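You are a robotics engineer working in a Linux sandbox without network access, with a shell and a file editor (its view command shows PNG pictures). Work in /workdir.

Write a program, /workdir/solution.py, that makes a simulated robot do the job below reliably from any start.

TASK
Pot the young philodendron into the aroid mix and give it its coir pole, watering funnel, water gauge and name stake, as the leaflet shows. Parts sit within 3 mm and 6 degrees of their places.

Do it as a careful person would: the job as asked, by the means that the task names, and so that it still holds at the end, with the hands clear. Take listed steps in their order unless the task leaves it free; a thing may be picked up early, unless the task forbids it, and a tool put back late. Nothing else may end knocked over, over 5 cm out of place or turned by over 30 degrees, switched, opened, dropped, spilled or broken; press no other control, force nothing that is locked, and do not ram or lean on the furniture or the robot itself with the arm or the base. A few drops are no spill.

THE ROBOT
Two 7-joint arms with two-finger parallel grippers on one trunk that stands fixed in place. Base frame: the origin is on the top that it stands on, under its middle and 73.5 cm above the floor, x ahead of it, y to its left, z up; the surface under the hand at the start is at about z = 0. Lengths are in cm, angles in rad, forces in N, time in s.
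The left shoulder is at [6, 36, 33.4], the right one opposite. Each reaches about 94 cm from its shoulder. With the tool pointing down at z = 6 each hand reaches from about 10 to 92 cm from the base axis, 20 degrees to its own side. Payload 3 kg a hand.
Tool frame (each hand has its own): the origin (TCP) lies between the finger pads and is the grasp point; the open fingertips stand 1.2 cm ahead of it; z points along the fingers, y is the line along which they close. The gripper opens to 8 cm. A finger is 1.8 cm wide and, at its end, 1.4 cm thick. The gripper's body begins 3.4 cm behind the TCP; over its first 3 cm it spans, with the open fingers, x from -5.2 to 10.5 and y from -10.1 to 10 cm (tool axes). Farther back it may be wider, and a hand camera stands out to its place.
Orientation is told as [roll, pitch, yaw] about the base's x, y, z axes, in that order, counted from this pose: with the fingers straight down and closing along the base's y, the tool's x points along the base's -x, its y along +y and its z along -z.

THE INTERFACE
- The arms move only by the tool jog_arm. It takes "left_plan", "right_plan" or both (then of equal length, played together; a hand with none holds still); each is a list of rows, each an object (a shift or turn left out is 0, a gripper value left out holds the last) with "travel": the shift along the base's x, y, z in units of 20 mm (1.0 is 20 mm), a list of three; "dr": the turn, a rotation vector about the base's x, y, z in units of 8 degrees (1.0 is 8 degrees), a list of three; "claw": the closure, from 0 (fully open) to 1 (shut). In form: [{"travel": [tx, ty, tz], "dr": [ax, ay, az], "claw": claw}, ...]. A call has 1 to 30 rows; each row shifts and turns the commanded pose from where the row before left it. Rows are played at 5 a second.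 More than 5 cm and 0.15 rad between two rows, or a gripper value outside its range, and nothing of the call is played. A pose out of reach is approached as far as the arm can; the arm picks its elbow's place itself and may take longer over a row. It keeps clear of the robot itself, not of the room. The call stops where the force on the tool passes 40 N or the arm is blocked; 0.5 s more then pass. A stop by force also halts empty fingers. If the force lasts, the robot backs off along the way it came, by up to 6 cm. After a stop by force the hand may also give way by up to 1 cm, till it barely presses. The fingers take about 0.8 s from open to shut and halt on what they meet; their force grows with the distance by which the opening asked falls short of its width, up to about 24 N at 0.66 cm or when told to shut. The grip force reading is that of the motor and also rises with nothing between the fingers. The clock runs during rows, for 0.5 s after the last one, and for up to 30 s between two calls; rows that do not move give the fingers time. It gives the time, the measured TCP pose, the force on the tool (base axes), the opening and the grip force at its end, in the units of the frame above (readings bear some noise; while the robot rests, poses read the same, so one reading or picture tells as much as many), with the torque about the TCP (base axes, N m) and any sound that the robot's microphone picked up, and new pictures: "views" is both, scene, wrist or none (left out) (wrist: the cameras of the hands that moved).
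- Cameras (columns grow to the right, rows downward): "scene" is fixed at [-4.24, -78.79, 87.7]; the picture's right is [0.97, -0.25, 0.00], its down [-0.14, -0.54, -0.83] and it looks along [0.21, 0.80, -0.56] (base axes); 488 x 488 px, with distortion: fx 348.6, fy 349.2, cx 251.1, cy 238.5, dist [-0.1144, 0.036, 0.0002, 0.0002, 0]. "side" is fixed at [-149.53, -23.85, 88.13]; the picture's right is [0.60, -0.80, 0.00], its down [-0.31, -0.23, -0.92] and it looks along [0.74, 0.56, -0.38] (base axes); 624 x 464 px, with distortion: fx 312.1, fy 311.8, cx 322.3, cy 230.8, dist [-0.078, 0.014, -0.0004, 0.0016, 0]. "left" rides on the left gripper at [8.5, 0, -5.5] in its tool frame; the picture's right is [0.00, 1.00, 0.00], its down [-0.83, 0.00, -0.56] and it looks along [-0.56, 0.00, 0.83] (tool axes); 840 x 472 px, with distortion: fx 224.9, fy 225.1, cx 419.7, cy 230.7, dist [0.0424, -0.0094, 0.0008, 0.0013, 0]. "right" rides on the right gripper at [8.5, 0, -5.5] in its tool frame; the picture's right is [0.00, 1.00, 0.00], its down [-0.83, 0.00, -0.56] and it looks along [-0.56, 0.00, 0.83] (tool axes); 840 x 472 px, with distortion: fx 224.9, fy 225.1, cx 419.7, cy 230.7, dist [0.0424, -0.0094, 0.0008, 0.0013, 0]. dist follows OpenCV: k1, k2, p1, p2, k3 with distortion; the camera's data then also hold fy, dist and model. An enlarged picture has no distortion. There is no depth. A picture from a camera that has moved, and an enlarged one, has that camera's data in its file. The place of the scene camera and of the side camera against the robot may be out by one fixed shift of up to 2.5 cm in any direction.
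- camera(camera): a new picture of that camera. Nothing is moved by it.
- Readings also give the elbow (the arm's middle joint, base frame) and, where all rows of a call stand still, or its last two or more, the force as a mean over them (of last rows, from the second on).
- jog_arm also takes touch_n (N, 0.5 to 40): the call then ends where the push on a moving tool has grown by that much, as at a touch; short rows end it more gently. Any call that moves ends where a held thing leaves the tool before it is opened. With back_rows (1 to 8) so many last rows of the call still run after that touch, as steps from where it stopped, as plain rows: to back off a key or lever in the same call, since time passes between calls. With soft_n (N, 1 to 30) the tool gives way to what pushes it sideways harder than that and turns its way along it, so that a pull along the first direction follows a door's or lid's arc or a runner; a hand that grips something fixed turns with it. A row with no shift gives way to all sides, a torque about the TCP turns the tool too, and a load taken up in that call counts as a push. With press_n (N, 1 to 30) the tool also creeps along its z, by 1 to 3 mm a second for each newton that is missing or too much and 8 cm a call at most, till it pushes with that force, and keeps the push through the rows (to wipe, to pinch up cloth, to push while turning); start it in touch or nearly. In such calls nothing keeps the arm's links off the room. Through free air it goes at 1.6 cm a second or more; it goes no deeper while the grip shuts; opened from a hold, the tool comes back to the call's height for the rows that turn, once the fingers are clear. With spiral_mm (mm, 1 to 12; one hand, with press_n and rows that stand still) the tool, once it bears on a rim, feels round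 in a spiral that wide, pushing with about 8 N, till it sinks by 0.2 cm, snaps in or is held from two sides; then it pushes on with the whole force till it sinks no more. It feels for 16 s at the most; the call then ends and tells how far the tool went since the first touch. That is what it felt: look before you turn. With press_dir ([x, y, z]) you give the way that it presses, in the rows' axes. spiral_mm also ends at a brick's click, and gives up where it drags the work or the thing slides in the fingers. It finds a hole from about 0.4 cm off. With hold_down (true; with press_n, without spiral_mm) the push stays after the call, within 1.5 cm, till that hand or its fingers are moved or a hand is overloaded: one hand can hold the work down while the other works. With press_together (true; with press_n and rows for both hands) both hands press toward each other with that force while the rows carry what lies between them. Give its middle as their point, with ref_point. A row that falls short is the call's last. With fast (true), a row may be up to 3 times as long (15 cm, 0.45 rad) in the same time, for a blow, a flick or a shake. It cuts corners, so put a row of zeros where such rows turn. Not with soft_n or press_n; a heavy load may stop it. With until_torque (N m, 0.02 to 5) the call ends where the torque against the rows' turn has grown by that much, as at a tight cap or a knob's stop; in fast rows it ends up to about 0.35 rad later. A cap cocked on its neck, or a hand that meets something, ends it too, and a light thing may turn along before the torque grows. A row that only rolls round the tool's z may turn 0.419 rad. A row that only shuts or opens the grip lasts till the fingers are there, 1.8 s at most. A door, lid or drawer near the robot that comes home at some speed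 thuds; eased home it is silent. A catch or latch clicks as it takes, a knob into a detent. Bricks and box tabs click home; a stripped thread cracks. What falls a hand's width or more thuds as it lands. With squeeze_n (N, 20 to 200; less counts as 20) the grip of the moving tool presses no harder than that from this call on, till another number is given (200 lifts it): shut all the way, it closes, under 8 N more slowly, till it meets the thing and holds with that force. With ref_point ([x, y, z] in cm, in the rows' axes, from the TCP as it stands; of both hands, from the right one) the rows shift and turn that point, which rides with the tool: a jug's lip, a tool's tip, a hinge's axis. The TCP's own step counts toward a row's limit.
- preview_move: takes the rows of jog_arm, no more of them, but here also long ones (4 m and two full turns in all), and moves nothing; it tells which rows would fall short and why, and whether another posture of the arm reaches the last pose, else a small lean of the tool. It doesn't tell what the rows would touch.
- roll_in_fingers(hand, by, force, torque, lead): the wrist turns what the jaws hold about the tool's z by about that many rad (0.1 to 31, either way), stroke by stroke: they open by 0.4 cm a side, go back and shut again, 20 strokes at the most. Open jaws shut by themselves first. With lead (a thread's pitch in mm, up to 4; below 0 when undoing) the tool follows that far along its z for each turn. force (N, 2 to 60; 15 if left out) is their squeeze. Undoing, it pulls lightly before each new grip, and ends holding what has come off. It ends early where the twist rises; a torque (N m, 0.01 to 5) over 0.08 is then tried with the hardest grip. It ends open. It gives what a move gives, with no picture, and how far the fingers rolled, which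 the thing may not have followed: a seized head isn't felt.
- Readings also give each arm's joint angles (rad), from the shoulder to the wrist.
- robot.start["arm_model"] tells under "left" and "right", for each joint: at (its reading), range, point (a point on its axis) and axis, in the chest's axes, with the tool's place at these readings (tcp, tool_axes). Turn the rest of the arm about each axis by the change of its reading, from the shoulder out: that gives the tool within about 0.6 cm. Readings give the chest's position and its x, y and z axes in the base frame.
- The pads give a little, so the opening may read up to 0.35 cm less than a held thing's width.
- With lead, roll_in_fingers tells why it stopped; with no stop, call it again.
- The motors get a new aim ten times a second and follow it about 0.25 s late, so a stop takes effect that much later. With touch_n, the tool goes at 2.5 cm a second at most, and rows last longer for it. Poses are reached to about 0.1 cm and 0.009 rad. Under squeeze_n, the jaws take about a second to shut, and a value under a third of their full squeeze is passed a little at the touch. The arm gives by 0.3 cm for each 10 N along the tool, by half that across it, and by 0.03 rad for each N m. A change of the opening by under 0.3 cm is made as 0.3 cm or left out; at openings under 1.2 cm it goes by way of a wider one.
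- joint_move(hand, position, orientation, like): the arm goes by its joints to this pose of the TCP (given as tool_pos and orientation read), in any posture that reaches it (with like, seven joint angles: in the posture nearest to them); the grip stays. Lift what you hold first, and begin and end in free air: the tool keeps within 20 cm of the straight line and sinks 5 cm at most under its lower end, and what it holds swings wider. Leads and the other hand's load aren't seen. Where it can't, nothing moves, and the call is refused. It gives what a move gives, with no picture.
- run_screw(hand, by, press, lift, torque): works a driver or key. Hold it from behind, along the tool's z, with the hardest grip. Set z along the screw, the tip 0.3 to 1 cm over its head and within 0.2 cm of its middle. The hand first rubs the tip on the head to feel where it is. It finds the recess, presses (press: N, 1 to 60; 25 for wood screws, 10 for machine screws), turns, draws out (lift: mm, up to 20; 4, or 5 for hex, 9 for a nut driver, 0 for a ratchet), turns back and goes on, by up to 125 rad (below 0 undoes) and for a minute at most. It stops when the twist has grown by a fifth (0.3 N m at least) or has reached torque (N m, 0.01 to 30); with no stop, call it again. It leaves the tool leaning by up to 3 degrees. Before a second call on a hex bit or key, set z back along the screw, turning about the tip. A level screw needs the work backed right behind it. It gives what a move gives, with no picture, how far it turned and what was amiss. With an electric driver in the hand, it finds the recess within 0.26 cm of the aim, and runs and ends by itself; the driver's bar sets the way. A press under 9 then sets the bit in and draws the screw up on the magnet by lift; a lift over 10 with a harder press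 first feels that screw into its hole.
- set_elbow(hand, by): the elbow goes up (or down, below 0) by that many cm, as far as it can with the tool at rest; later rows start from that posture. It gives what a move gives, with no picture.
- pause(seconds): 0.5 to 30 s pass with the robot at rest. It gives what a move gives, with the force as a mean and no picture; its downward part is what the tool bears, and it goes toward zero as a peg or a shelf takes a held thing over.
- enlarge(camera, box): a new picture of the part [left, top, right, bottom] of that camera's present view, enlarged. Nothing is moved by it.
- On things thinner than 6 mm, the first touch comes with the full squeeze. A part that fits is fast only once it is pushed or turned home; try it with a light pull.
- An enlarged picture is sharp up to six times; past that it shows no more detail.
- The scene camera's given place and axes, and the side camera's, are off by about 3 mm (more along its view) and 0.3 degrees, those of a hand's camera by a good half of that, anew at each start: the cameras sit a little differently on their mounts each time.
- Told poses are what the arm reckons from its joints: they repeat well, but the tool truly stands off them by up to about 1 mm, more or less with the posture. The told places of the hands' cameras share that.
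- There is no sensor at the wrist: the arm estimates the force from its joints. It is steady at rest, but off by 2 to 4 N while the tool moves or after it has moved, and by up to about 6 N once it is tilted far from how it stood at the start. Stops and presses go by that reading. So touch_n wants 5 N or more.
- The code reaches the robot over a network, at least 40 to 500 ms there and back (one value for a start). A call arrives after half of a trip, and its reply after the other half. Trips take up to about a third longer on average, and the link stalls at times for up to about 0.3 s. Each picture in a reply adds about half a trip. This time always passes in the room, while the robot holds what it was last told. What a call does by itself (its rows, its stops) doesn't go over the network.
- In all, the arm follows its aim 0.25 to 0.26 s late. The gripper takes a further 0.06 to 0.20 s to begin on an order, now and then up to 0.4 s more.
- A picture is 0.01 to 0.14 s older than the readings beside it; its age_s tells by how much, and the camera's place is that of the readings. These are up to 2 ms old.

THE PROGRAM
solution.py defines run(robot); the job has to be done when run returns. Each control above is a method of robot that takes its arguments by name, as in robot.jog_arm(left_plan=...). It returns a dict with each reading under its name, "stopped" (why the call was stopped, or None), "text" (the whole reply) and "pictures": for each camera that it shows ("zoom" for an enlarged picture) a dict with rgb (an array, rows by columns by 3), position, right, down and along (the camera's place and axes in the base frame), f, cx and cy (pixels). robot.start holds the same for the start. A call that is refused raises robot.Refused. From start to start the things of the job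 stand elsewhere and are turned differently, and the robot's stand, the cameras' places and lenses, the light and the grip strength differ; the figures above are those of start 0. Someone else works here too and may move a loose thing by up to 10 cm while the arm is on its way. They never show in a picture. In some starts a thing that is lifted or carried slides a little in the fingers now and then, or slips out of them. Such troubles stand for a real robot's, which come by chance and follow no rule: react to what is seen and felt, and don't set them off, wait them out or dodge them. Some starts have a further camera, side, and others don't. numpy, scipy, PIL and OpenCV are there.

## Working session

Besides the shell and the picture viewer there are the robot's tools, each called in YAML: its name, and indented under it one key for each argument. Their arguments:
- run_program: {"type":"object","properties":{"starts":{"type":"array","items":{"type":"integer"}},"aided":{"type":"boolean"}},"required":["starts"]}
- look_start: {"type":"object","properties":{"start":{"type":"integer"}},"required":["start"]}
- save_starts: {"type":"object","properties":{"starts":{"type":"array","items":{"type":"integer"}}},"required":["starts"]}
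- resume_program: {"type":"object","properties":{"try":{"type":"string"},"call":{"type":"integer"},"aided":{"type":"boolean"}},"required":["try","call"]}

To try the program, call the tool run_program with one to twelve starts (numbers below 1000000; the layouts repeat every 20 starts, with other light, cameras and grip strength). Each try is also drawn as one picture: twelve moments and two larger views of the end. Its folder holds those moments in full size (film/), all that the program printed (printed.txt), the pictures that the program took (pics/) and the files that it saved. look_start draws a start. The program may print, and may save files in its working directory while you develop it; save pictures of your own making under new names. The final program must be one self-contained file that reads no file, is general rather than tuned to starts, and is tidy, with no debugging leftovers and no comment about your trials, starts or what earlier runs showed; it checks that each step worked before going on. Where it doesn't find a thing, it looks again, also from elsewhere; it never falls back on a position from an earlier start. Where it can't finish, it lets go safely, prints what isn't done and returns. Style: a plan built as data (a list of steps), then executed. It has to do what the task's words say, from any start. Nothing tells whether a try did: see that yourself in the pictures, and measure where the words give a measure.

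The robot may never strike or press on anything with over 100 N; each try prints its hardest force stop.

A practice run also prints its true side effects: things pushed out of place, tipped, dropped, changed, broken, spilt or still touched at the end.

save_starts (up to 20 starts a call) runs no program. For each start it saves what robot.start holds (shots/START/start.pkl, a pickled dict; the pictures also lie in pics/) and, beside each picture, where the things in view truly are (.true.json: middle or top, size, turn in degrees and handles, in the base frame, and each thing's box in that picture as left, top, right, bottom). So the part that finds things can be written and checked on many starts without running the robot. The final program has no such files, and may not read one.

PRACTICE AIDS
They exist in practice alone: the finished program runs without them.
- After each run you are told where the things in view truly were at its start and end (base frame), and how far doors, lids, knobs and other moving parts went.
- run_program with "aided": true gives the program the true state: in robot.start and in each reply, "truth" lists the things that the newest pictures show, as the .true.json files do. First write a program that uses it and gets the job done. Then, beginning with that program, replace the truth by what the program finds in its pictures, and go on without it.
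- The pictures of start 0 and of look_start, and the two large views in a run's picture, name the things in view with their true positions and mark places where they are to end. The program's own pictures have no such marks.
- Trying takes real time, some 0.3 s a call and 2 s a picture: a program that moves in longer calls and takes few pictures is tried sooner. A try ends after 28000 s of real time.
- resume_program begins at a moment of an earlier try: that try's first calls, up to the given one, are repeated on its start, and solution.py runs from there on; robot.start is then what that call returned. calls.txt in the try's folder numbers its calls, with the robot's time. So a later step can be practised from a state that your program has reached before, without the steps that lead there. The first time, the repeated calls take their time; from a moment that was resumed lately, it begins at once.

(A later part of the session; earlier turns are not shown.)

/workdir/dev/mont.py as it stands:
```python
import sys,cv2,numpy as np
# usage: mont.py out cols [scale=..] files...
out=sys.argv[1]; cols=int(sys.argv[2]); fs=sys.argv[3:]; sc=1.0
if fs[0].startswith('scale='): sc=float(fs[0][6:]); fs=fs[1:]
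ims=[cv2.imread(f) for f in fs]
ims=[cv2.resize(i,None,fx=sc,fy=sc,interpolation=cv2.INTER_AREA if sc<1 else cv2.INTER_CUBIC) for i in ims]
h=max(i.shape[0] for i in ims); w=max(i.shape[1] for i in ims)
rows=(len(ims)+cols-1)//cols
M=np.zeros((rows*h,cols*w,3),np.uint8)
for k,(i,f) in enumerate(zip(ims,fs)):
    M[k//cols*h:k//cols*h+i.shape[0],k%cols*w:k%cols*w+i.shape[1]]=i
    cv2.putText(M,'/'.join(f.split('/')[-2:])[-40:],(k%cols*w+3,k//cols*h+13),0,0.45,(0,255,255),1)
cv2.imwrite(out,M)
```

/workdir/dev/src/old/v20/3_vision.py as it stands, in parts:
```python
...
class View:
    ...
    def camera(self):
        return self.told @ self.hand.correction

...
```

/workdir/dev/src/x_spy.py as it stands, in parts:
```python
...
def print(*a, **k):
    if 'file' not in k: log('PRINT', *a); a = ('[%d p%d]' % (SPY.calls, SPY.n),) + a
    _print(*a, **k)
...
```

run_program:
  starts: [11,0,1,2,4,5,6,8]
  aided: true

```text
start 11: the program ran to its end; ended at 810 s after 364 calls; force stops 0; side effects: none; picture: runs/024_start11/film.png
truly, at the start (base frame, cm): young philodendron middle [29.8, 24.9, 8.5], turned -175.0 degrees; coir pole section middle [27.6, -13.7, 5.4], turned 46.0 degrees; coir pole section middle [29.5, -32.3, 5.4], turned 14.0 degrees; coir pole section middle [44.5, 3.5, 5.4], turned -105.0 degrees; watering funnel middle [47.3, -21.9, 3.3], turned 170.0 degrees; water gauge middle [41.0, 39.6, 4.8], turned -73.0 degrees; bamboo name stake middle [38.1, 33.5, 4.9], turned -90.0 degrees; leaflet middle [60.3, 8.8, 13.3], turned -91.0 degrees; glazed planter middle [29.9, 3.5, 6.4], turned -90.0 degrees; work board middle [31.2, 3.5, 1.8], turned -90.0 degrees
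truly, at the end (base frame, cm): young philodendron middle [25.0, 3.8, 14.1], turned -91.0 degrees; coir pole section middle [33.4, 3.5, 21.4], turned 46.0 degrees; coir pole section middle [33.4, 3.6, 28.4], turned 14.0 degrees; coir pole section middle [33.4, 3.5, 14.4], turned -90.0 degrees; watering funnel middle [49.7, -20.7, 2.4], turned 131.0 degrees; water gauge middle [31.5, -1.3, 10.6], turned -103.0 degrees; bamboo name stake middle [31.1, 8.2, 10.1], turned -90.0 degrees
[281 p57] funnel: the right hand was stopped: stopped in row 15 (right hand): the held thing left the tool; the commanded pose is now the measured one
[290 p58] funnel: no hand can take it there
[297 p59] funnel: no hand can take it there
[317 p62] funnel: no hand can take it there
[324 p63] funnel: no hand can take it there
[344 p66] funnel: no hand can take it there
[350 p67] funnel: no hand can take it there
[357 p68] funnel: no hand can take it there
[359 p68] Stopped: the funnel could not be fitted.
[364 p68] Not fitted: funnel.
[364 p68] t 809.9 cpu 565

start 0: the program ran to its end; ended at 881 s after 456 calls; force stops 0; side effects: none; picture: runs/024_start0/film.png
truly, at the start (base frame, cm): young philodendron middle [38.5, 20.4, 8.5], turned 165.0 degrees; coir pole section middle [36.5, -17.2, 5.4], turned 131.0 degrees; coir pole section middle [48.5, -24.5, 5.4], turned 71.0 degrees; coir pole section middle [49.0, -4.8, 5.4], turned -92.0 degrees; watering funnel middle [38.8, -30.0, 3.3], turned -170.0 degrees; water gauge middle [48.5, 39.6, 4.8], turned -157.0 degrees; bamboo name stake middle [43.1, 33.5, 4.9], turned -90.0 degrees; leaflet middle [66.2, 7.3, 13.3], turned -91.0 degrees; glazed planter middle [35.0, 3.5, 6.4], turned -90.0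 degrees; work board middle [36.2, 3.5, 1.8], turned -90.0 degrees
truly, at the end (base frame, cm): young philodendron middle [30.0, 3.8, 14.1], turned -90.0 degrees; coir pole section middle [38.3, 3.5, 21.4], turned 130.0 degrees; coir pole section middle [38.4, 3.6, 28.4], turned 71.0 degrees; coir pole section middle [38.4, 3.5, 14.4], turned -93.0 degrees; watering funnel middle [38.4, 3.6, 33.3], turned -53.0 degrees; water gauge middle [36.5, -1.3, 10.6], turned -157.0 degrees; bamboo name stake middle [36.1, 8.2, 10.1], turned -90.0 degrees
[267 p56] funnel: the right hand was stopped: stopped in row 10 (right hand): the held thing left the tool; the commanded pose is now the measured one
[290 p60] funnel: the right hand was stopped: stopped in row 7 (right hand): the held thing left the tool; the commanded pose is now the measured one
[348 p70] funnel: the right hand was stopped: stopped in row 16 (right hand): the held thing left the tool; the commanded pose is now the measured one
[456 p88] All parts are in their places.
[456 p88] t 880.9 cpu 89

start 1: the program ran to its end; ended at 884 s after 573 calls; force stops 0; side effects: none; picture: runs/024_start1/film.png
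truly, at the start (base frame, cm): young philodendron middle [31.9, 11.8, 8.5], turned 131.0 degrees; coir pole section middle [50.7, -14.9, 5.4], turned 141.0 degrees; coir pole section middle [48.8, -35.4, 5.4], turned 96.0 degrees; coir pole section middle [47.9, -27.5, 5.4], turned -80.0 degrees; watering funnel middle [29.8, -46.4, 3.3], turned -129.0 degrees; water gauge middle [42.0, 25.0, 4.8], turned -133.0 degrees; bamboo name stake middle [43.1, 18.5, 4.9], turned -90.0 degrees; leaflet middle [65.6, -12.7, 13.3], turned -88.0 degrees; glazed planter middle [35.0, -11.5, 6.4], turned -90.0 degrees; work board middle [36.2, -11.5, 1.8], turned -90.0 degrees
truly, at the end (base frame, cm): young philodendron middle [30.1, -11.2, 14.1], turned -90.0 degrees; coir pole section middle [38.4, -11.5, 21.4], turned 141.0 degrees; coir pole section middle [38.3, -11.5, 14.4], turned 141.0 degrees; coir pole section middle [38.4, -11.5, 28.4], turned -80.0 degrees; watering funnel middle [38.4, -11.4, 33.3], turned -129.0 degrees; water gauge middle [36.5, -16.3, 10.6], turned 151.0 degrees; bamboo name stake middle [36.1, -6.8, 10.1], turned -90.0 degrees
[272 p31] name stake: it does not go home
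[485 p69] third pole section: no hand can take it there
[573 p86] All parts are in their places.
[573 p86] t 883.8 cpu 121

start 2: the program ran to its end; ended at 566 s after 296 calls; force stops 0; side effects: none; picture: runs/024_start2/film.png
truly, at the start (base frame, cm): young philodendron middle [32.2, 15.8, 8.5], turned 23.0 degrees; coir pole section middle [41.5, -15.9, 5.4], turned 136.0 degrees; coir pole section middle [40.3, -39.2, 5.4], turned 17.0 degrees; coir pole section middle [48.6, -7.5, 5.4], turned -130.0 degrees; watering funnel middle [38.2, -28.6, 3.3], turned -143.0 degrees; water gauge middle [46.6, 23.4, 4.8], turned 75.0 degrees; bamboo name stake middle [43.1, 28.5, 4.9], turned -90.0 degrees; leaflet middle [66.2, -6.4, 13.3], turned -89.0 degrees; glazed planter middle [35.0, -1.5, 6.4], turned -90.0 degrees; work board middle [36.2, -1.5, 1.8], turned -90.0 degrees
truly, at the end (base frame, cm): young philodendron middle [30.1, -1.2, 14.1], turned -91.0 degrees; coir pole section middle [38.3, -1.5, 21.4], turned 136.0 degrees; coir pole section middle [38.4, -1.5, 28.4], turned 18.0 degrees; coir pole section middle [38.3, -1.5, 14.4], turned -130.0 degrees; watering funnel middle [38.4, -1.5, 33.3], turned -143.0 degrees; water gauge middle [36.5, -6.3, 10.6], turned 90.0 degrees; bamboo name stake middle [36.1, 3.2, 10.1], turned -90.0 degrees
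[296 p60] All parts are in their places.
[296 p60] t 566.1 cpu 53

start 4: the program ran to its end; ended at 485 s after 299 calls; force stops 0; side effects: none; picture: runs/024_start4/film.png
truly, at the start (base frame, cm): young philodendron middle [46.4, 13.9, 8.5], turned 1.0 degrees; coir pole section middle [32.9, -17.0, 5.4], turned -77.0 degrees; coir pole section middle [33.8, -25.2, 5.4], turned 16.0 degrees; coir pole section middle [42.0, -17.9, 5.4], turned 78.0 degrees; watering funnel middle [45.6, -37.3, 3.3], turned 95.0 degrees; water gauge middle [33.4, 36.5, 4.8], turned -26.0 degrees; bamboo name stake middle [43.1, 28.5, 4.9], turned -90.0 degrees; leaflet middle [64.4, 0.0, 13.3], turned -90.0 degrees; glazed planter middle [35.0, -1.5, 6.4], turned -90.0 degrees; work board middle [36.2, -1.5, 1.8], turned -90.0 degrees
truly, at the end (base frame, cm): young philodendron middle [30.1, -1.2, 14.1], turned -91.0 degrees; coir pole section middle [38.3, -1.4, 21.4], turned -77.0 degrees; coir pole section middle [38.4, -1.4, 28.4], turned 16.0 degrees; coir pole section middle [38.3, -1.5, 14.4], turned 107.0 degrees; watering funnel middle [38.4, -1.4, 33.3], turned 95.0 degrees; water gauge middle [36.5, -6.3, 10.6], turned -26.0 degrees; bamboo name stake middle [36.2, 3.2, 10.1], turned -90.0 degrees
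[299 p61] All parts are in their places.
[299 p61] t 485.0 cpu 53

start 5: the program ran to its end; ended at 657 s after 287 calls; force stops 0; side effects: none; picture: runs/024_start5/film.png
truly, at the start (base frame, cm): young philodendron middle [30.6, 25.5, 8.5], turned 103.0 degrees; coir pole section middle [31.7, -11.1, 5.4], turned -11.0 degrees; coir pole section middle [26.1, -33.3, 5.4], turned -114.0 degrees; coir pole section middle [45.7, 5.4, 5.4], turned 119.0 degrees; watering funnel middle [40.1, -20.5, 3.3], turned 174.0 degrees; water gauge middle [30.9, 36.7, 4.8], turned -40.0 degrees; bamboo name stake middle [38.1, 33.5, 4.9], turned -90.0 degrees; leaflet middle [61.0, 6.4, 13.3], turned -90.0 degrees; glazed planter middle [29.9, 3.5, 6.4], turned -90.0 degrees; work board middle [31.2, 3.5, 1.8], turned -90.0 degrees
truly, at the end (base frame, cm): young philodendron middle [25.1, 3.8, 14.1], turned -92.0 degrees; coir pole section middle [33.3, 3.5, 14.4], turned 49.0 degrees; coir pole section middle [35.1, -20.9, 3.0], turned -147.0 degrees; coir pole section middle [33.4, 3.5, 21.4], turned 119.0 degrees; watering funnel middle [40.0, -20.5, 3.3], turned 175.0 degrees; water gauge middle [31.6, -1.3, 10.6], turned -40.0 degrees; bamboo name stake middle [31.1, 8.2, 10.1], turned -90.0 degrees
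[235 p48] third pole section: the right hand was stopped: stopped in row 12 (right hand): the held thing left the tool; the commanded pose is now the measured one
[242 p49] third pole section: no hand can take it there
[249 p50] third pole section: no hand can take it there
[256 p51] third pole section: no hand can take it there
[262 p52] third pole section: no hand can take it there
[268 p53] third pole section: no hand can take it there
[275 p54] third pole section: no hand can take it there
[281 p55] third pole section: no hand can take it there
[283 p55] Stopped: the third pole section could not be fitted.
[287 p55] Not fitted: third pole section, funnel.
[287 p55] t 657.4 cpu 347

start 6: the program ran to its end; ended at 491 s after 318 calls; force stops 0; side effects: none; picture: runs/024_start6/film.png
truly, at the start (base frame, cm): young philodendron middle [31.6, 25.4, 8.5], turned -109.0 degrees; coir pole section middle [37.6, -15.0, 5.4], turned -110.0 degrees; coir pole section middle [31.7, -27.0, 5.4], turned -177.0 degrees; coir pole section middle [49.6, -15.5, 5.4], turned -43.0 degrees; watering funnel middle [42.7, -29.3, 3.3], turned -134.0 degrees; water gauge middle [36.8, 36.7, 4.8], turned 123.0 degrees; bamboo name stake middle [43.1, 33.5, 4.9], turned -90.0 degrees; leaflet middle [65.7, 3.4, 13.3], turned -93.0 degrees; glazed planter middle [35.0, 3.5, 6.4], turned -90.0 degrees; work board middle [36.2, 3.5, 1.8], turned -90.0 degrees
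truly, at the end (base frame, cm): young philodendron middle [30.0, 3.7, 14.1], turned -89.0 degrees; coir pole section middle [38.4, 3.5, 21.4], turned -110.0 degrees; coir pole section middle [38.4, 3.5, 28.4], turned -176.0 degrees; coir pole section middle [38.4, 3.5, 14.4], turned -28.0 degrees; watering funnel middle [38.5, 3.5, 33.3], turned -134.0 degrees; water gauge middle [36.6, -1.3, 10.6], turned 108.0 degrees; bamboo name stake middle [36.1, 8.2, 10.1], turned -91.0 degrees
[318 p61] All parts are in their places.
[318 p61] t 491.3 cpu 52

start 8: the program ran to its end; ended at 821 s after 446 calls; force stops 0; side effects: none; picture: runs/024_start8/film.png
truly, at the start (base frame, cm): young philodendron middle [46.7, 13.1, 8.5], turned 135.0 degrees; coir pole section middle [48.6, -10.5, 5.4], turned -28.0 degrees; coir pole section middle [35.4, -37.3, 5.4], turned -72.0 degrees; coir pole section middle [48.5, -2.1, 5.4], turned 75.0 degrees; watering funnel middle [48.2, -38.5, 3.3], turned -20.0 degrees; water gauge middle [40.7, 29.7, 4.8], turned 95.0 degrees; bamboo name stake middle [43.1, 23.5, 4.9], turned -90.0 degrees; leaflet middle [66.5, -2.8, 13.3], turned -91.0 degrees; glazed planter middle [35.0, -6.5, 6.4], turned -90.0 degrees; work board middle [36.2, -6.5, 1.8], turned -90.0 degrees
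truly, at the end (base frame, cm): young philodendron middle [30.0, -6.2, 14.1], turned -90.0 degrees; coir pole section middle [38.3, -6.5, 28.4], turned -28.0 degrees; coir pole section middle [38.3, -6.5, 14.4], turned -72.0 degrees; coir pole section middle [38.3, -6.5, 21.4], turned 75.0 degrees; watering funnel middle [38.3, -6.5, 33.3], turned -85.0 degrees; water gauge middle [36.6, -11.3, 10.6], turned 68.0 degrees; bamboo name stake middle [36.2, -1.8, 10.1], turned -90.0 degrees
[74 p15] water gauge: the left hand was stopped: stopped in row 6 (left hand): the held thing left the tool; the commanded pose is now the measured one
[98 p20] water gauge: it has slid to the fingertips
[126 p25] water gauge: the left hand was stopped: stopped in row 6 (left hand): the held thing left the tool; the commanded pose is now the measured one
[356 p71] funnel: the right hand was stopped: stopped in row 4 (right hand): the held thing left the tool; the commanded pose is now the measured one
[446 p86] All parts are in their places.
[446 p86] t 821.2 cpu 85
```

```bash
cd /workdir; for f in runs/02[0-4]_*/log.txt; do grep -B3 "jog.*left the tool" $f | grep "jog" | cut -c1-125 | sed "s|^|$(echo $f | cut -d/ -f2) |" | tail -n 12; done; echo; grep -h "GRASP.*funnel (" runs/021_start0/log.txt runs/024_start0/log.txt runs/024_start8/log.txt | cut -c1-150; python dev/mont.py view/a.png 2 runs/024_start11/d058*.png runs/024_start11/d059*.png runs/024_start5/d049*.png runs/024_start5/d050*.png
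```

```text
020_start8 [146 p28] jog l 1 [48.51 -2.06  6.69] [   0.1   -0.1 -135. ] w 6.78 F [-0.5, -1.5, 0.3] 
020_start8 [147 p28] jog l 4 [48.51 -2.05  6.68] [   0.1   -0.1 -135. ] w 4.12 F [-0.5, -1.4, 0.4] 
020_start8 [148 p28] jog l 6 [48.49 -2.07 10.2 ] [   0.1   -0.1 -135. ] w 3.14 F [-1.0, -2.2, 0.7] stopped in row 6 (left hand): the hel
020_start8 [191 p34] jog r 4 [ 35.44 -37.35   6.77] [ 0.1 19.9 15.1] w 4.14 F [0.2, -0.4, 0.5] 
020_start8 [192 p34] jog r 6 [ 35.4  -37.39  10.31] [ 0.1 19.9 15.1] w 4.14 F [0.9, -0.5, -0.4] 
020_start8 [193 p34] jog r 9 [ 35.4  -37.32  23.98] [ 0.1 19.9 15.1] w 4.14 F [1.0, 0.3, -0.3] 
020_start8 [194 p34] jog r 17 [ 36.31 -27.15  24.  ] [-0.1 20.  15. ] w 2.64 F [0.4, -0.4, 0.6] stopped in row 6 (right hand): the held 
020_start9 [65 p13] jog l 4 [34.22 31.88  7.26] [-0.4 19.8 15. ] w 1.54 F [-0.9, 0.3, 1.5] 
020_start9 [66 p13] jog l 6 [34.27 31.88 10.77] [-0.4 19.8 15. ] w 1.54 F [-1.1, 0.1, -1.1] 
020_start9 [67 p13] jog l 8 [34.29 31.91 22.13] [-0.4 19.8 15. ] w 1.54 F [-0.9, -0.8, -0.5] 
020_start9 [68 p13] jog l 18 [33.37 21.07 22.04] [ 0.  19.9 10.4] w 0.0 F [-1.5, 0.8, -0.2] stopped in row 7 (left hand): the held thing
021_start10 [39 p9] jog l 1 [25.27  3.33 26.73] [ 3.4 29.9 18.5] w 0.0 F [1.5, -1.8, 0.7] stopped in row 1 (left hand): the held thing le
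023_start11 [281 p57] jog r 17 [ 47.18 -21.86  41.08] [   0.    40.1 -179.7] w 4.99 F [2.8, 0.3, -0.8] 
023_start11 [282 p57] jog r 17 [ 42.01 -14.29  41.17] [   0.1   39.9 -179.9] w 3.55 F [3.2, 0.2, 0.9] stopped in row 6 (right hand): the 
023_start16 [299 p57] jog r 6 [ 31.79 -23.35  10.27] [-0.1 20.  14.8] w 4.16 F [-0.3, -1.0, -1.4] 
023_start16 [302 p58] jog r 14 [ 31.85 -23.36  32.95] [ 0.  19.9 14.8] w 2.27 F [-0.9, -0.7, -2.6] stopped in row 13 (right hand): the he
024_start0 [264 p55] jog r 6 [ 38.83 -29.96   9.4 ] [ 0.1 15.1  0. ] w 5.0 F [0.7, -0.6, -1.1] 
024_start0 [267 p56] jog r 17 [ 38.83 -30.    27.07] [-0.2 14.8  0. ] w 1.92 F [1.2, 1.3, -0.8] stopped in row 10 (right hand): the held
024_start0 [287 p59] jog r 6 [ 40.29 -29.88   6.85] [   0.1  -18.4 -178.6] w 4.96 F [0.4, -0.1, -1.1] 
024_start0 [290 p60] jog r 10 [ 40.38 -29.87  17.63] [   0.   -18.3 -178.6] w 1.78 F [0.8, 0.0, 0.3] stopped in row 7 (right hand): the 
024_start0 [345 p69] jog r 6 [ 38.37 -29.07   9.4 ] [ 0.  15.1 -0.1] w 5.07 F [1.6, 0.3, -1.7] 
024_start0 [348 p70] jog r 17 [ 38.39 -29.1   39.25] [ 0.2 15.   0. ] w 2.7 F [1.5, 0.2, 1.2] stopped in row 16 (right hand): the held t
024_start11 [278 p56] jog r 6 [ 47.14 -21.87   9.46] [ -0.1  40.2 179.9] w 5.0 F [2.1, 0.2, 0.4] 
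024_start11 [281 p57] jog r 17 [ 47.17 -21.88  38.29] [ -0.2  40.1 179.6] w 3.09 F [2.9, 0.1, 1.0] stopped in row 15 (right hand): the he
024_start5 [234 p48] jog r 14 [ 25.93 -33.3   35.08] [-0.1 40.   0.3] w 4.13 F [1.9, 0.4, -0.1] 
024_start5 [235 p48] jog r 20 [ 32.48 -11.66  35.11] [ 0.1 40.1  0.3] w 1.42 F [0.9, 0.3, 1.1] stopped in row 12 (right hand): the held 
024_start8 [73 p15] jog l 8 [40.59 29.7  22.06] [-0.4 20.2 89.9] w 1.56 F [-2.1, -1.7, 0.8] 
024_start8 [74 p15] jog l 21 [39.52 18.9  22.02] [-0.3 19.8 65.9] w 0.0 F [-0.9, -0.9, 1.0] stopped in row 6 (left hand): the held thing
024_start8 [123 p24] jog l 6 [39.92 22.07 10.75] [ 0.  15.  15.1] w 1.56 F [-0.5, -2.0, 0.2] 
024_start8 [126 p25] jog l 8 [39.88 22.06 19.31] [ 0.  15.  15.2] w 0.0 F [-0.2, -2.0, 1.1] stopped in row 6 (left hand): the held thing
024_start8 [355 p71] jog r 17 [ 48.25 -38.52  38.05] [0.  5.1 0.2] w 3.15 F [0.0, 0.6, -0.4] 
024_start8 [356 p71] jog r 17 [ 46.98 -32.37  37.93] [0.1 5.  0.1] w 1.2 F [0.7, -0.4, -0.1] stopped in row 4 (right hand): the held thi

[1347 p139] GRASP 2.7s right funnel (1, array([ 38.84, -29.95,   5.93]), array([-0., 15.,  0.]), array([38.47,  3.47, 36.01]), array([ 0., 15., -0.]))
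[250 p52] GRASP 2.8s right funnel (1, array([ 38.72, -29.8 ,   5.93]), array([ 0., 15.,  0.]), array([38.35,  3.61, 35.97]), array([-0., 15., -0.]))
[275 p57] GRASP 2.3s right funnel (2, array([ 40.17, -29.8 ,   3.39]), array([ -0., -18., 181.]), array([ 38.3 , -29.15,   5.49]), array([  0.,  60., 
[299 p61] GRASP 2.3s right funnel (2, array([ 42.72, -29.89,   3.39]), array([ -0., -13., 180.]), array([ 38.3 , -29.15,   5.49]), array([  0.,  65., 
[331 p66] GRASP 3.3s right funnel (1, array([ 38.28, -28.87,   5.93]), array([ 0., 15.,  0.]), array([38.35,  3.61, 35.97]), array([-0., 15., -0.]))
[369 p73] GRASP 2.4s right funnel (2, array([ 43.29, -30.01,   3.39]), array([ -0., -13., 204.]), array([ 38.31, -32.15,   5.49]), array([  0.,  65., 
[414 p80] GRASP 3.2s right funnel (1, array([ 38.17, -31.98,   5.93]), array([ 0., 15.,  0.]), array([38.35,  3.61, 35.97]), array([-0., 15., -0.]))
[338 p67] GRASP 3.4s right funnel (0, array([ 47.95, -38.48,   2.74]), array([0., 5., 0.]), array([38.26, -6.51, 32.78]), array([-0.,  5.,  0.]))
[363 p72] GRASP 2.4s right funnel (2, array([ 43.18, -26.48,   3.39]), array([  0., -18., 135.]), array([ 38.09, -27.26,   5.49]), array([  0.,  60., 
[396 p77] GRASP 3.0s right funnel (1, array([ 38.12, -27.31,   5.93]), array([-0., 15., -0.]), array([38.35, -6.51, 35.97]), array([-0., 15.,  0.]))
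```

View /workdir/view/a.png

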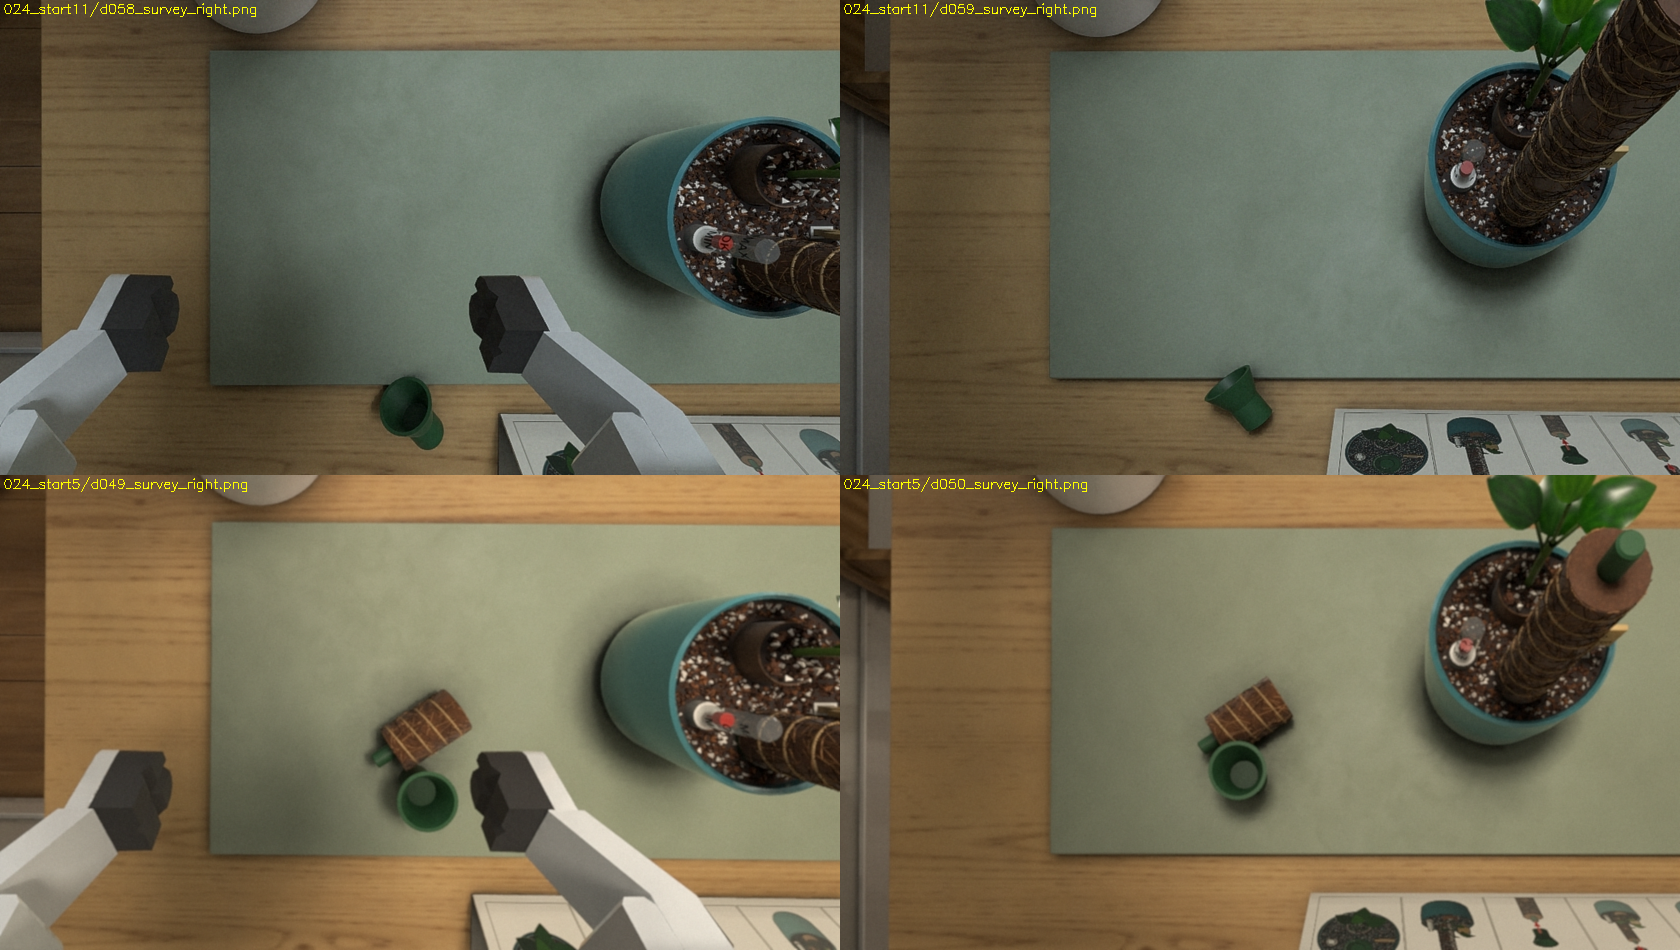

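```bash
cd /workdir; dev/L 024_start1 100 345 150 | grep -v "jog\|^      " | head -70; dev/L 024_start1 475 500 170 | grep -v "jog" | uniq | head -40 | cut -c1-140
```

```text
[101 p21] SIGHT holder True [42.87 18.44  0.85]  
[104 p22] SIGHT holder True [42.88 18.43  0.83]  
[109 p23]     held fit 0.72 foot [ 0.14  0.   -0.08] swing 0.0 before err [-0.07 -0.11 -0.08] tilt 0.1/0 yaw -90.0/-90.0
[109 p23] HELD slid 0.00 err [-0.07 -0.11 -0.08] tilt 0.1/0 yaw -90.0/-90.0
[114 p24] SIGHT planter True [ 34.92 -11.54   0.88] err [-0.08 -0.04 -0.02] tilt 0.0/0 yaw -90.2/-90.0 
[116 p25]     held fit 0.70 foot [ 0.15  0.   -0.09] swing 0.0 before err [ 0.   -0.06 -0.09] tilt 0.1/0 yaw -89.9/-90.0
[116 p25] HELD slid 0.00 err [ 0.   -0.06 -0.09] tilt 0.1/0 yaw -89.9/-90.0
[120 p25] LOWER stake gap 2.72 [-0.01  0.  ]
[124 p25] LOWER stake gap 2.78 [-0.01  0.01]
[128 p25] LOWER stake gap 2.75 [-0.06 -0.04]
[132 p25] LOWER stake gap 2.76 [ 0.01 -0.03]
[136 p25] LOWER stake gap 2.81 [-0.08 -0.03]
[140 p25] LOWER stake gap 2.93 [0.04 0.03]
[144 p25] LOWER stake gap 2.86 [ 0.03 -0.03]
[148 p25] LOWER stake gap 2.86 [ 0.03 -0.01]
[154 p26] SIGHT planter True [ 34.91 -11.55   0.9 ] err [-0.09 -0.05 -0.  ] tilt 0.0/0 yaw -90.2/-90.0 
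[156 p27]     held fit 0.74 foot [ 0.17  0.   -0.1 ] swing 0.0 before err [-0.04 -0.09 -0.14] tilt 0.3/1 yaw -90.0/-90.0
[156 p27] HELD slid 0.00 err [-0.04 -0.09 -0.14] tilt 0.3/1 yaw -90.0/-90.0
[161 p27] LOWER stake gap 2.77 [0.02 0.03]
[165 p27] LOWER stake gap 2.87 [ 0.04 -0.03]
[169 p27] LOWER stake gap 2.78 [ 0.01 -0.15]
[173 p27] LOWER stake gap 2.82 [-0.01 -0.01]
[177 p27] LOWER stake gap 2.85 [0.01 0.02]
[181 p27] LOWER stake gap 2.86 [-0.05 -0.03]
[185 p27] LOWER stake gap 2.84 [-0.01  0.03]
[189 p27] LOWER stake gap 2.87 [0.01 0.1 ]
[195 p28] SIGHT planter True [ 34.89 -11.54   0.91] err [-0.11 -0.04  0.01] tilt 0.0/0 yaw -90.2/-90.0 
[197 p29]     held fit 0.71 foot [ 0.17  0.   -0.1 ] swing 0.0 before err [-0.04 -0.12 -0.11] tilt 0.4/1 yaw -90.0/-90.0
[197 p29] HELD slid 0.00 err [-0.04 -0.12 -0.11] tilt 0.4/1 yaw -90.0/-90.0
[202 p29] LOWER stake gap 2.85 [ 0.04 -0.02]
[206 p29] LOWER stake gap 2.85 [0.03 0.03]
[210 p29] LOWER stake gap 2.86 [-0.03  0.  ]
[214 p29] LOWER stake gap 2.86 [-0.02 -0.04]
[218 p29] LOWER stake gap 2.83 [0.05 0.  ]
[222 p29] LOWER stake gap 2.82 [ 0.03 -0.02]
[226 p29] LOWER stake gap 2.85 [ 0.06 -0.02]
[230 p29] LOWER stake gap 2.84 [-0.06  0.03]
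[236 p30] SIGHT planter True [ 34.89 -11.55   0.91] err [-0.11 -0.05  0.01] tilt 0.0/0 yaw -90.2/-90.0 
[238 p31]     held fit 0.73 foot [ 0.17  0.   -0.1 ] swing 0.0 before err [-0.   -0.13 -0.19] tilt 0.4/1 yaw -90.1/-90.0
[238 p31] HELD slid 0.00 err [-0.   -0.13 -0.19] tilt 0.4/1 yaw -90.1/-90.0
[243 p31] LOWER stake gap 2.83 [-0.06  0.01]
[247 p31] LOWER stake gap 2.84 [0.08 0.06]
[251 p31] LOWER stake gap 2.85 [0.03 0.01]
[255 p31] LOWER stake gap 2.85 [ 0.03 -0.02]
[259 p31] LOWER stake gap 2.67 [ 0.04 -0.03]
[263 p31] LOWER stake gap 2.82 [0.08 0.02]
[267 p31] LOWER stake gap 2.83 [ 0.04 -0.05]
[271 p31] LOWER stake gap 2.85 [0.01 0.03]
[272 p31] PRINT name stake: it does not go home
[278 p32] SIGHT holder True [42.87 18.42  0.83]  
[280 p33]     held fit 0.67 foot [ 0.15  0.   -0.09] swing 0.0 before err [ 0.   -0.15 -0.2 ] tilt 0.2/1 yaw -89.9/-90.0
[280 p33] HELD slid 0.00 err [ 0.   -0.15 -0.2 ] tilt 0.2/1 yaw -89.9/-90.0
[285 p33] LOWER stake gap -0.06 [-0.01 -0.06]
[288 p33] REVIEW 1
[294 p34] SIGHT planter True [ 34.84 -11.32   0.86] err [-0.16  0.18 -0.04] tilt 0.0/0 yaw -90.0/-90.0 
[294 p34] SIGHT stake False [36.04 -6.63  6.46] err [ -7.06 -25.23   5.11] tilt 0.0/2 yaw -90.0/-90.0 misfit 0.00
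[302 p35] calibrated True [ 8.16 -0.09 -5.24]
[305 p36] SIGHT planter True [ 34.72 -11.47   0.88] err [-0.28  0.03 -0.02] tilt 0.0/0 yaw -89.6/-90.0 
[305 p36] SIGHT stake False [35.89 -6.76  6.48] err [ -7.21 -25.36   5.13] tilt 0.0/2 yaw -89.6/-90.0 misfit 0.00
[312 p37] SIGHT planter True [ 34.89 -11.37   0.85] err [-0.11  0.13 -0.05] tilt 0.0/0 yaw -90.1/-90.0 
[312 p37] SIGHT stake False [36.1  -6.68  6.45] err [ -7.   -25.28   5.1 ] tilt 0.0/2 yaw -90.1/-90.0 misfit 0.00
[319 p38] SIGHT planter True [ 34.79 -11.43   0.88] err [-0.21  0.07 -0.02] tilt 0.0/0 yaw -89.4/-90.0 
[319 p38] SIGHT stake False [35.94 -6.72  6.48] err [ -7.16 -25.32   5.13] tilt 0.0/2 yaw -89.4/-90.0 misfit 0.00
[326 p39] SIGHT planter True [ 34.89 -11.35   0.82] err [-0.11  0.15 -0.08] tilt 0.0/0 yaw -89.9/-90.0 
[326 p39] SIGHT stake False [36.08 -6.64  6.42] err [ -7.02 -25.24   5.07] tilt 0.0/2 yaw -89.9/-90.0 misfit 0.00
[333 p40] SIGHT planter True [ 34.76 -11.42   0.86] err [-0.24  0.08 -0.04] tilt 0.0/0 yaw -89.7/-90.0 
[333 p40] SIGHT stake False [35.94 -6.71  6.46] err [ -7.16 -25.31   5.11] tilt 0.0/2 yaw -89.7/-90.0 misfit 0.00
[339 p41] stock 2.7s 
[478 p68] stock 2.6s 
[485 p69] stock 1.8s 
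[485 p69] GRASP 0.9s right pole None
[485 p69] GRASP 0.9s left pole None
[485 p69] GRASP 0.8s right pole None
[485 p69] GRASP 1.0s left pole None
[485 p69] GRASP 1.0s right pole None
[485 p69] GRASP 1.0s left pole None
[485 p69] GRASP 0.9s right pole None
[485 p69] GRASP 1.0s left pole None
[485 p69] GRASP 0.9s right pole None
[485 p69] GRASP 1.0s left pole None
[485 p69] GRASP 0.9s right pole None
[485 p69] GRASP 1.0s left pole None
[485 p69] GRASP 0.9s right pole None
[485 p69] GRASP 0.9s left pole None
[485 p69] GRASP 0.9s right pole None
[485 p69] GRASP 1.0s left pole None
[485 p69] GRASP 0.8s right pole None
[485 p69] GRASP 0.9s left pole None
[485 p69] GRASP 0.9s right pole None
[485 p69] GRASP 0.9s left pole None
[485 p69] GRASP 0.8s right pole None
[485 p69] GRASP 0.9s left pole None
[485 p69] GRASP 0.8s right pole None
[485 p69] GRASP 0.9s left pole None
[485 p69] GRASP 0.8s right pole None
[485 p69] GRASP 0.9s left pole None
[485 p69] GRASP 0.8s right pole None
[485 p69] GRASP 0.9s left pole None
[485 p69] GRASP 0.8s right pole None
[485 p69] GRASP 0.9s left pole None
[485 p69] GRASP 0.8s right pole None
[485 p69] GRASP 0.9s left pole None
[485 p69] GRASP 0.8s right pole None
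[485 p69] GRASP 0.9s left pole None
[485 p69] GRASP 0.9s right pole None
[485 p69] GRASP 0.9s left pole None
[485 p69] GRASP 0.8s right pole None
[485 p69] GRASP 0.9s left pole None
```

```bash
cd /workdir; grep -B1 "LOWER stake" runs/024_start1/log.txt | grep -v "^--" | awk '/jog/{a=$0} /LOWER/{print substr(a,1,95), $6}' | tr -s ' ' | cut -c1-110; dev/L 024_start1 113 124; grep -h "LOWER stake" runs/02[2-4]_*/log.txt | awk '{printf "%s ", $6} END{print ""}'; dev/L 024_start1 478 485 | grep "^      " 
```

```text
[120 p25] jog l 26 [36.13 -6.32 15.46] [-0.9 60.1 88.9] w 0.42 F [-2.7, -1.3, 6.3] stopped in r 2.72
[124 p25] jog l 26 [36.19 -6.37 15.52] [-0.5 60.6 89.1] w 0.42 F [-5.4, 0.2, 5.4] stopped in ro 2.78
[128 p25] jog l 26 [36.14 -6.27 15.49] [-0.8 60.4 88.8] w 0.42 F [-5.1, -0.4, 6.3] stopped in r 2.75
[132 p25] jog l 26 [36. -6.38 15.5 ] [-0.9 60.4 88.7] w 0.42 F [-3.4, -0.7, 8.0] stopped in r 2.76
[136 p25] jog l 26 [36.21 -6.29 15.55] [-1. 59.9 88.6] w 0.42 F [-5.9, -0.5, 6.5] stopped in r 2.81
[140 p25] jog l 26 [36.06 -6.14 15.67] [-0.8 60.3 88.8] w 0.42 F [-4.9, -1.2, 5.5] stopped in r 2.93
[144 p25] jog l 26 [36.35 -6.41 15.6 ] [-0.8 60.4 88.9] w 0.42 F [-6.1, -0.1, 7.6] stopped in r 2.86
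[148 p25] jog l 26 [36.14 -6.54 15.6 ] [-0.9 60. 88.4] w 0.42 F [-4.9, 0.8, 7.0] stopped in ro 2.86
[161 p27] jog l 26 [35.94 -6.24 15.53] [-1. 60.3 88.7] w 0.42 F [-3.5, -0.8, 6.4] stopped in r 2.77
[165 p27] jog l 26 [36.35 -6.21 15.63] [-0.7 60.2 88.4] w 0.42 F [-3.9, -0.2, 7.4] stopped in r 2.87
[169 p27] jog l 26 [36.2 -6.24 15.54] [-0.8 60.3 88.9] w 0.42 F [-5.1, -0.2, 7.7] stopped in r 2.78
[173 p27] jog l 26 [35.94 -6.55 15.58] [-0.7 60. 89. ] w 0.42 F [-4.4, -0.7, 6.7] stopped in r 2.82
[177 p27] jog l 26 [36.2 -6.04 15.61] [-0.7 60. 88.5] w 0.42 F [-4.9, -1.8, 6.5] stopped in r 2.85
[181 p27] jog l 26 [35.78 -6.36 15.62] [-1.7 60.1 88.1] w 0.42 F [-5.3, 0.4, 8.2] stopped in ro 2.86
[185 p27] jog l 26 [36.27 -6.54 15.6 ] [-0.6 60.5 89.2] w 0.42 F [-4.6, -0.3, 6.7] stopped in r 2.84
[189 p27] jog l 26 [36.44 -6.23 15.63] [-0.5 60.5 89.2] w 0.42 F [-3.9, 0.4, 5.9] stopped in ro 2.87
[202 p29] jog l 26 [35.94 -6.07 15.62] [-0.5 60.5 89.1] w 0.42 F [-4.0, -0.4, 6.9] stopped in r 2.85
[206 p29] jog l 26 [36.08 -6.62 15.62] [-0.8 60. 88.9] w 0.42 F [-4.7, 1.2, 8.5] stopped in ro 2.85
[210 p29] jog l 26 [36.44 -6.44 15.63] [-0.7 60. 88.6] w 0.42 F [-4.5, -0.8, 7.2] stopped in r 2.86
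[214 p29] jog l 26 [36.3 -6.09 15.63] [-0.6 60.1 88.7] w 0.42 F [-6.2, -1.8, 8.5] stopped in r 2.86
[218 p29] jog l 26 [35.8 -6.17 15.6 ] [-1.6 60.2 87.9] w 0.42 F [-4.5, -1.3, 4.6] stopped in r 2.83
[222 p29] jog l 26 [36.05 -5.98 15.59] [-0.6 60.1 88.7] w 0.42 F [-5.0, -0.6, 5.6] stopped in r 2.82
[226 p29] jog l 26 [35.81 -6.52 15.62] [-1.6 60.1 87.9] w 0.42 F [-4.5, 0.5, 9.1] stopped in ro 2.85
[230 p29] jog l 26 [36.32 -6.59 15.61] [-0.5 60.3 89.2] w 0.42 F [-3.7, -1.1, 5.9] stopped in r 2.84
[243 p31] jog l 26 [35.9 -6.71 15.6 ] [-0.6 60.3 88.6] w 0.42 F [-5.7, -0.4, 8.5] stopped in r 2.83
[247 p31] jog l 26 [36.31 -6.33 15.61] [-1.6 60.3 88.2] w 0.42 F [-5.9, -1.9, 6.7] stopped in r 2.84
[251 p31] jog l 26 [36.17 -6.74 15.62] [-0.6 60.2 89.2] w 0.42 F [-4.8, -1.2, 8.8] stopped in r 2.85
[255 p31] jog l 26 [35.69 -6.32 15.62] [-1.6 60.3 87.7] w 0.42 F [-4.6, 0.2, 8.4] stopped in ro 2.85
[259 p31] jog l 26 [36.06 -6.39 15.44] [-0.6 60.3 89.1] w 0.42 F [-4.1, -0.9, 7.4] stopped in r 2.67
[263 p31] jog l 26 [36.55 -6.04 15.59] [-0.5 60.4 88.8] w 0.42 F [-6.5, -1.6, 8.0] stopped in r 2.82
[267 p31] jog l 26 [35.85 -6.02 15.6 ] [-0.5 60. 89.2] w 0.42 F [-5.1, -0.7, 7.5] stopped in r 2.83
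[271 p31] jog l 26 [36.51 -6.57 15.62] [-1.3 60.1 88.5] w 0.42 F [-4.8, -1.1, 7.6] stopped in r 2.85
[285 p33] jog l 22 [42.86 18.89 7.43] [-0.8 60. 89. ] w 0.42 F [-5.3, -2.0, 7.8] stopped in r -0.06
[381 p49] jog l 26 [36.17 -6.49 12.62] [-0.4 60.1 89.8] w 0.42 F [-5.5, -0.4, 7.4] stopped in r -0.08
[114 p24] SIGHT planter True [ 34.92 -11.54   0.88] err [-0.08 -0.04 -0.02] tilt 0.0/0 yaw -90.2/-90.0 
[116 p25]     held fit 0.70 foot [ 0.15  0.   -0.09] swing 0.0 before err [ 0.   -0.06 -0.09] tilt 0.1/0 yaw -89.9/-90.0
[116 p25] HELD slid 0.00 err [ 0.   -0.06 -0.09] tilt 0.1/0 yaw -89.9/-90.0
[117 p25] jog l 1 [36.14 -6.37 18.9 ] [-0.8 60.1 88.9] w 0.42 F [-5.6, 0.0, 6.3] 
[118 p25] jog l 5 [36.14 -6.3  16.3 ] [-0.9 60.2 88.9] w 0.42 F [-4.9, -1.1, 5.8] 
[120 p25] jog l 26 [36.13 -6.32 15.46] [-0.9 60.1 88.9] w 0.42 F [-2.7, -1.3, 6.3] stopped in row 7 (left hand): the force on the tool changed by as much as w
[120 p25] LOWER stake gap 2.72 [-0.01  0.  ]
[121 p25] jog l 1 [36.22 -6.35 16.36] [-0.9 60.1 88.3] w 0.42 F [-4.3, -1.0, 2.8] 
[123 p25] jog l 1 [36.22 -6.39 16.26] [-0.6 60.6 89.1] w 0.42 F [-3.7, 0.8, 5.8] 
[124 p25] jog l 26 [36.19 -6.37 15.52] [-0.5 60.6 89.1] w 0.42 F [-5.4, 0.2, 5.4] stopped in row 8 (left hand): the force on the tool changed by as much as w
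[124 p25] LOWER stake gap 2.78 [-0.01  0.01]
-0.08 -0.13 -0.02 -0.11 -0.04 0.09 2.81 2.79 2.91 -0.06 -0.07 -0.08 2.85 2.86 2.89 -0.10 2.78 2.80 2.97 -0.03 2.81 2.85 2.93 2.87 -0.07 -0.09 -0.08 -0.07 -0.11 2.72 2.78 2.75 2.76 2.81 2.93 2.86 2.86 2.77 2.87 2.78 2.82 2.85 2.86 2.84 2.87 2.85 2.85 2.86 2.86 2.83 2.82 2.85 2.84 2.83 2.84 2.85 2.85 2.67 2.82 2.83 2.85 -0.06 -0.08 -0.06 2.79 -0.12 -0.14 -0.11 2.81 2.80 2.86 2.92 -0.07 2.81 -0.07 
```

```bash
cd /workdir; python dev/mont.py view/a.png 2 runs/024_start1/d024*.png runs/024_start1/d025*.png runs/024_start1/d068*.png runs/024_start1/d069*.png; grep -A8 "^\[478 p68\] stock\|^\[485 p69\] stock" runs/024_start1/log.txt | grep -v "GRASP\|jog"
```

```text
[478 p68] stock 2.6s 
      funnel [ 29.69 -46.4    3.28] err [-0.11 -0.   -0.01] tilt 0.0/0 
      block [29.84 18.58  2.16]  
      holder [42.82 18.62  2.16] 
--
[485 p69] stock 1.8s 
      block [29.83 18.56  2.16]  
      holder [42.81 18.59  2.16]  
      pole [ 48.46 -29.28   3.04] err [ 0.58 -1.85 -2.36] tilt 90.0/0 
      funnel [ 29.69 -46.4    3.28] err [-0.11 -0.   -0.01] tilt 0.0/0
```

View /workdir/view/a.png

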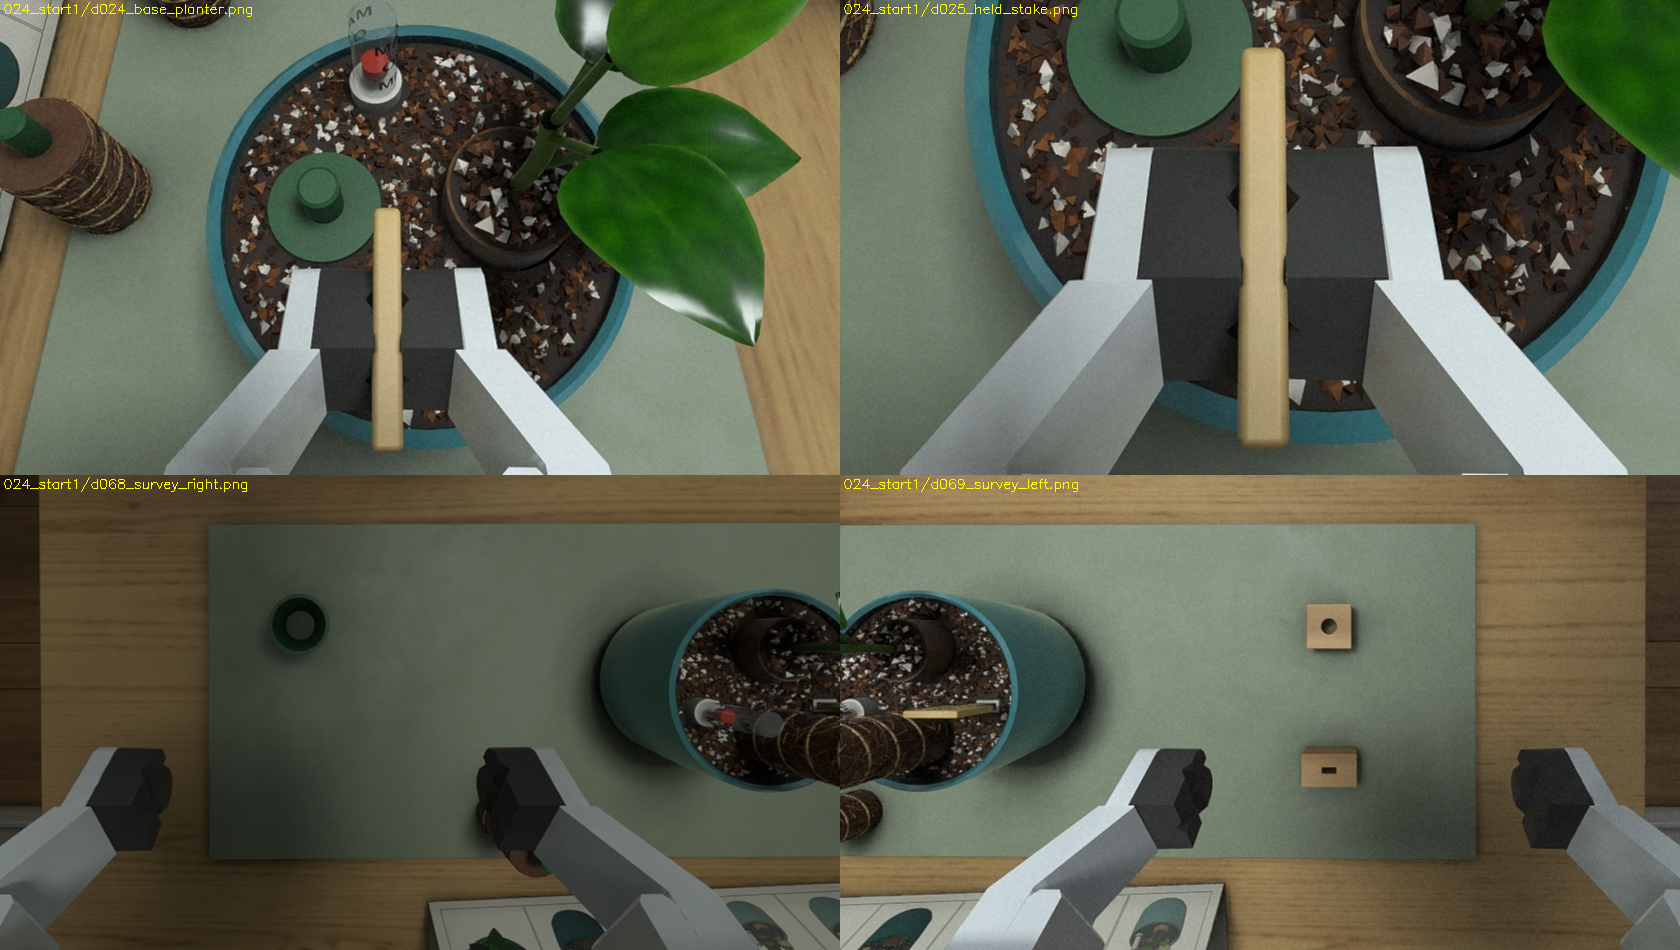

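```bash
cd /workdir; sed -n 116,121p runs/024_start1/calls.txt | cut -c1-150; cat > solution.py <<'EOF'
import numpy as np, math
np.set_printoptions(precision=2,suppress=True)
def run(robot):
    R=[robot.start]
    pos=lambda: np.array(R[0]['left_tool_pos'])
    def jog(steps,**k):
        R[0]=robot.jog_arm(left_plan=[{'travel':(np.array(s)/2).tolist()} for s in steps],**k); return R[0]
    def goto(p,n=3): jog([(p-pos())/n]*n)
    def planter():
        t=robot.camera(camera='left').get('truth',[])
        return [(x['centre'],x['yaw'],x['tilt']) for x in t if 'planter' in x['name'] or 'stake' in x['name']]
    c=np.array([36.08,-6.36,16.3]); home=12.74
    def circle(r,n=8,turns=2):
        P=[(0,0,0)]+[(r*math.cos(t),r*math.sin(t),0) for t in np.arange(n*turns+1)*2*math.pi/n]+[(0,0,0)]
        return np.diff(P,axis=0)
    print(planter())
    for name in ('push','dither','press'):
        for off in ((0.12,0),(-0.12,0),(0,0.14),(0.1,-0.12)):
            goto(c+(*off,0)); R[0]=robot.pause(seconds=.5); goto(c+(*off,0),1)
            jog([(0,0,-.18)]*10,touch_n=6); g0=pos()[2]-home; p0=pos()[:2]-c[:2]
            if g0>2:
                if name=='push': jog([(0,0,-.1)]*10,touch_n=12)
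                if name=='dither':
                    s=circle(.12); s[:,2]=-0.45/len(s); jog(s,touch_n=14)
                if name=='press': jog(circle(.12),press_n=5,press_dir=[0,0,-1])
            print(name,off,p0,'gap %.2f -> %.2f'%(g0,pos()[2]-home),pos()[:2]-c[:2],R[0]['left_force'],(R[0]['stopped'] or '')[:60])
            goto(np.r_[pos()[:2],16.3],5)
        print(planter())
EOF
```

```text
116 183.5 s enlarge
117 184.6 s jog_arm
118 186.1 s jog_arm
119 187.2 s pause
120 189.2 s jog_arm
121 190.0 s jog_arm
```

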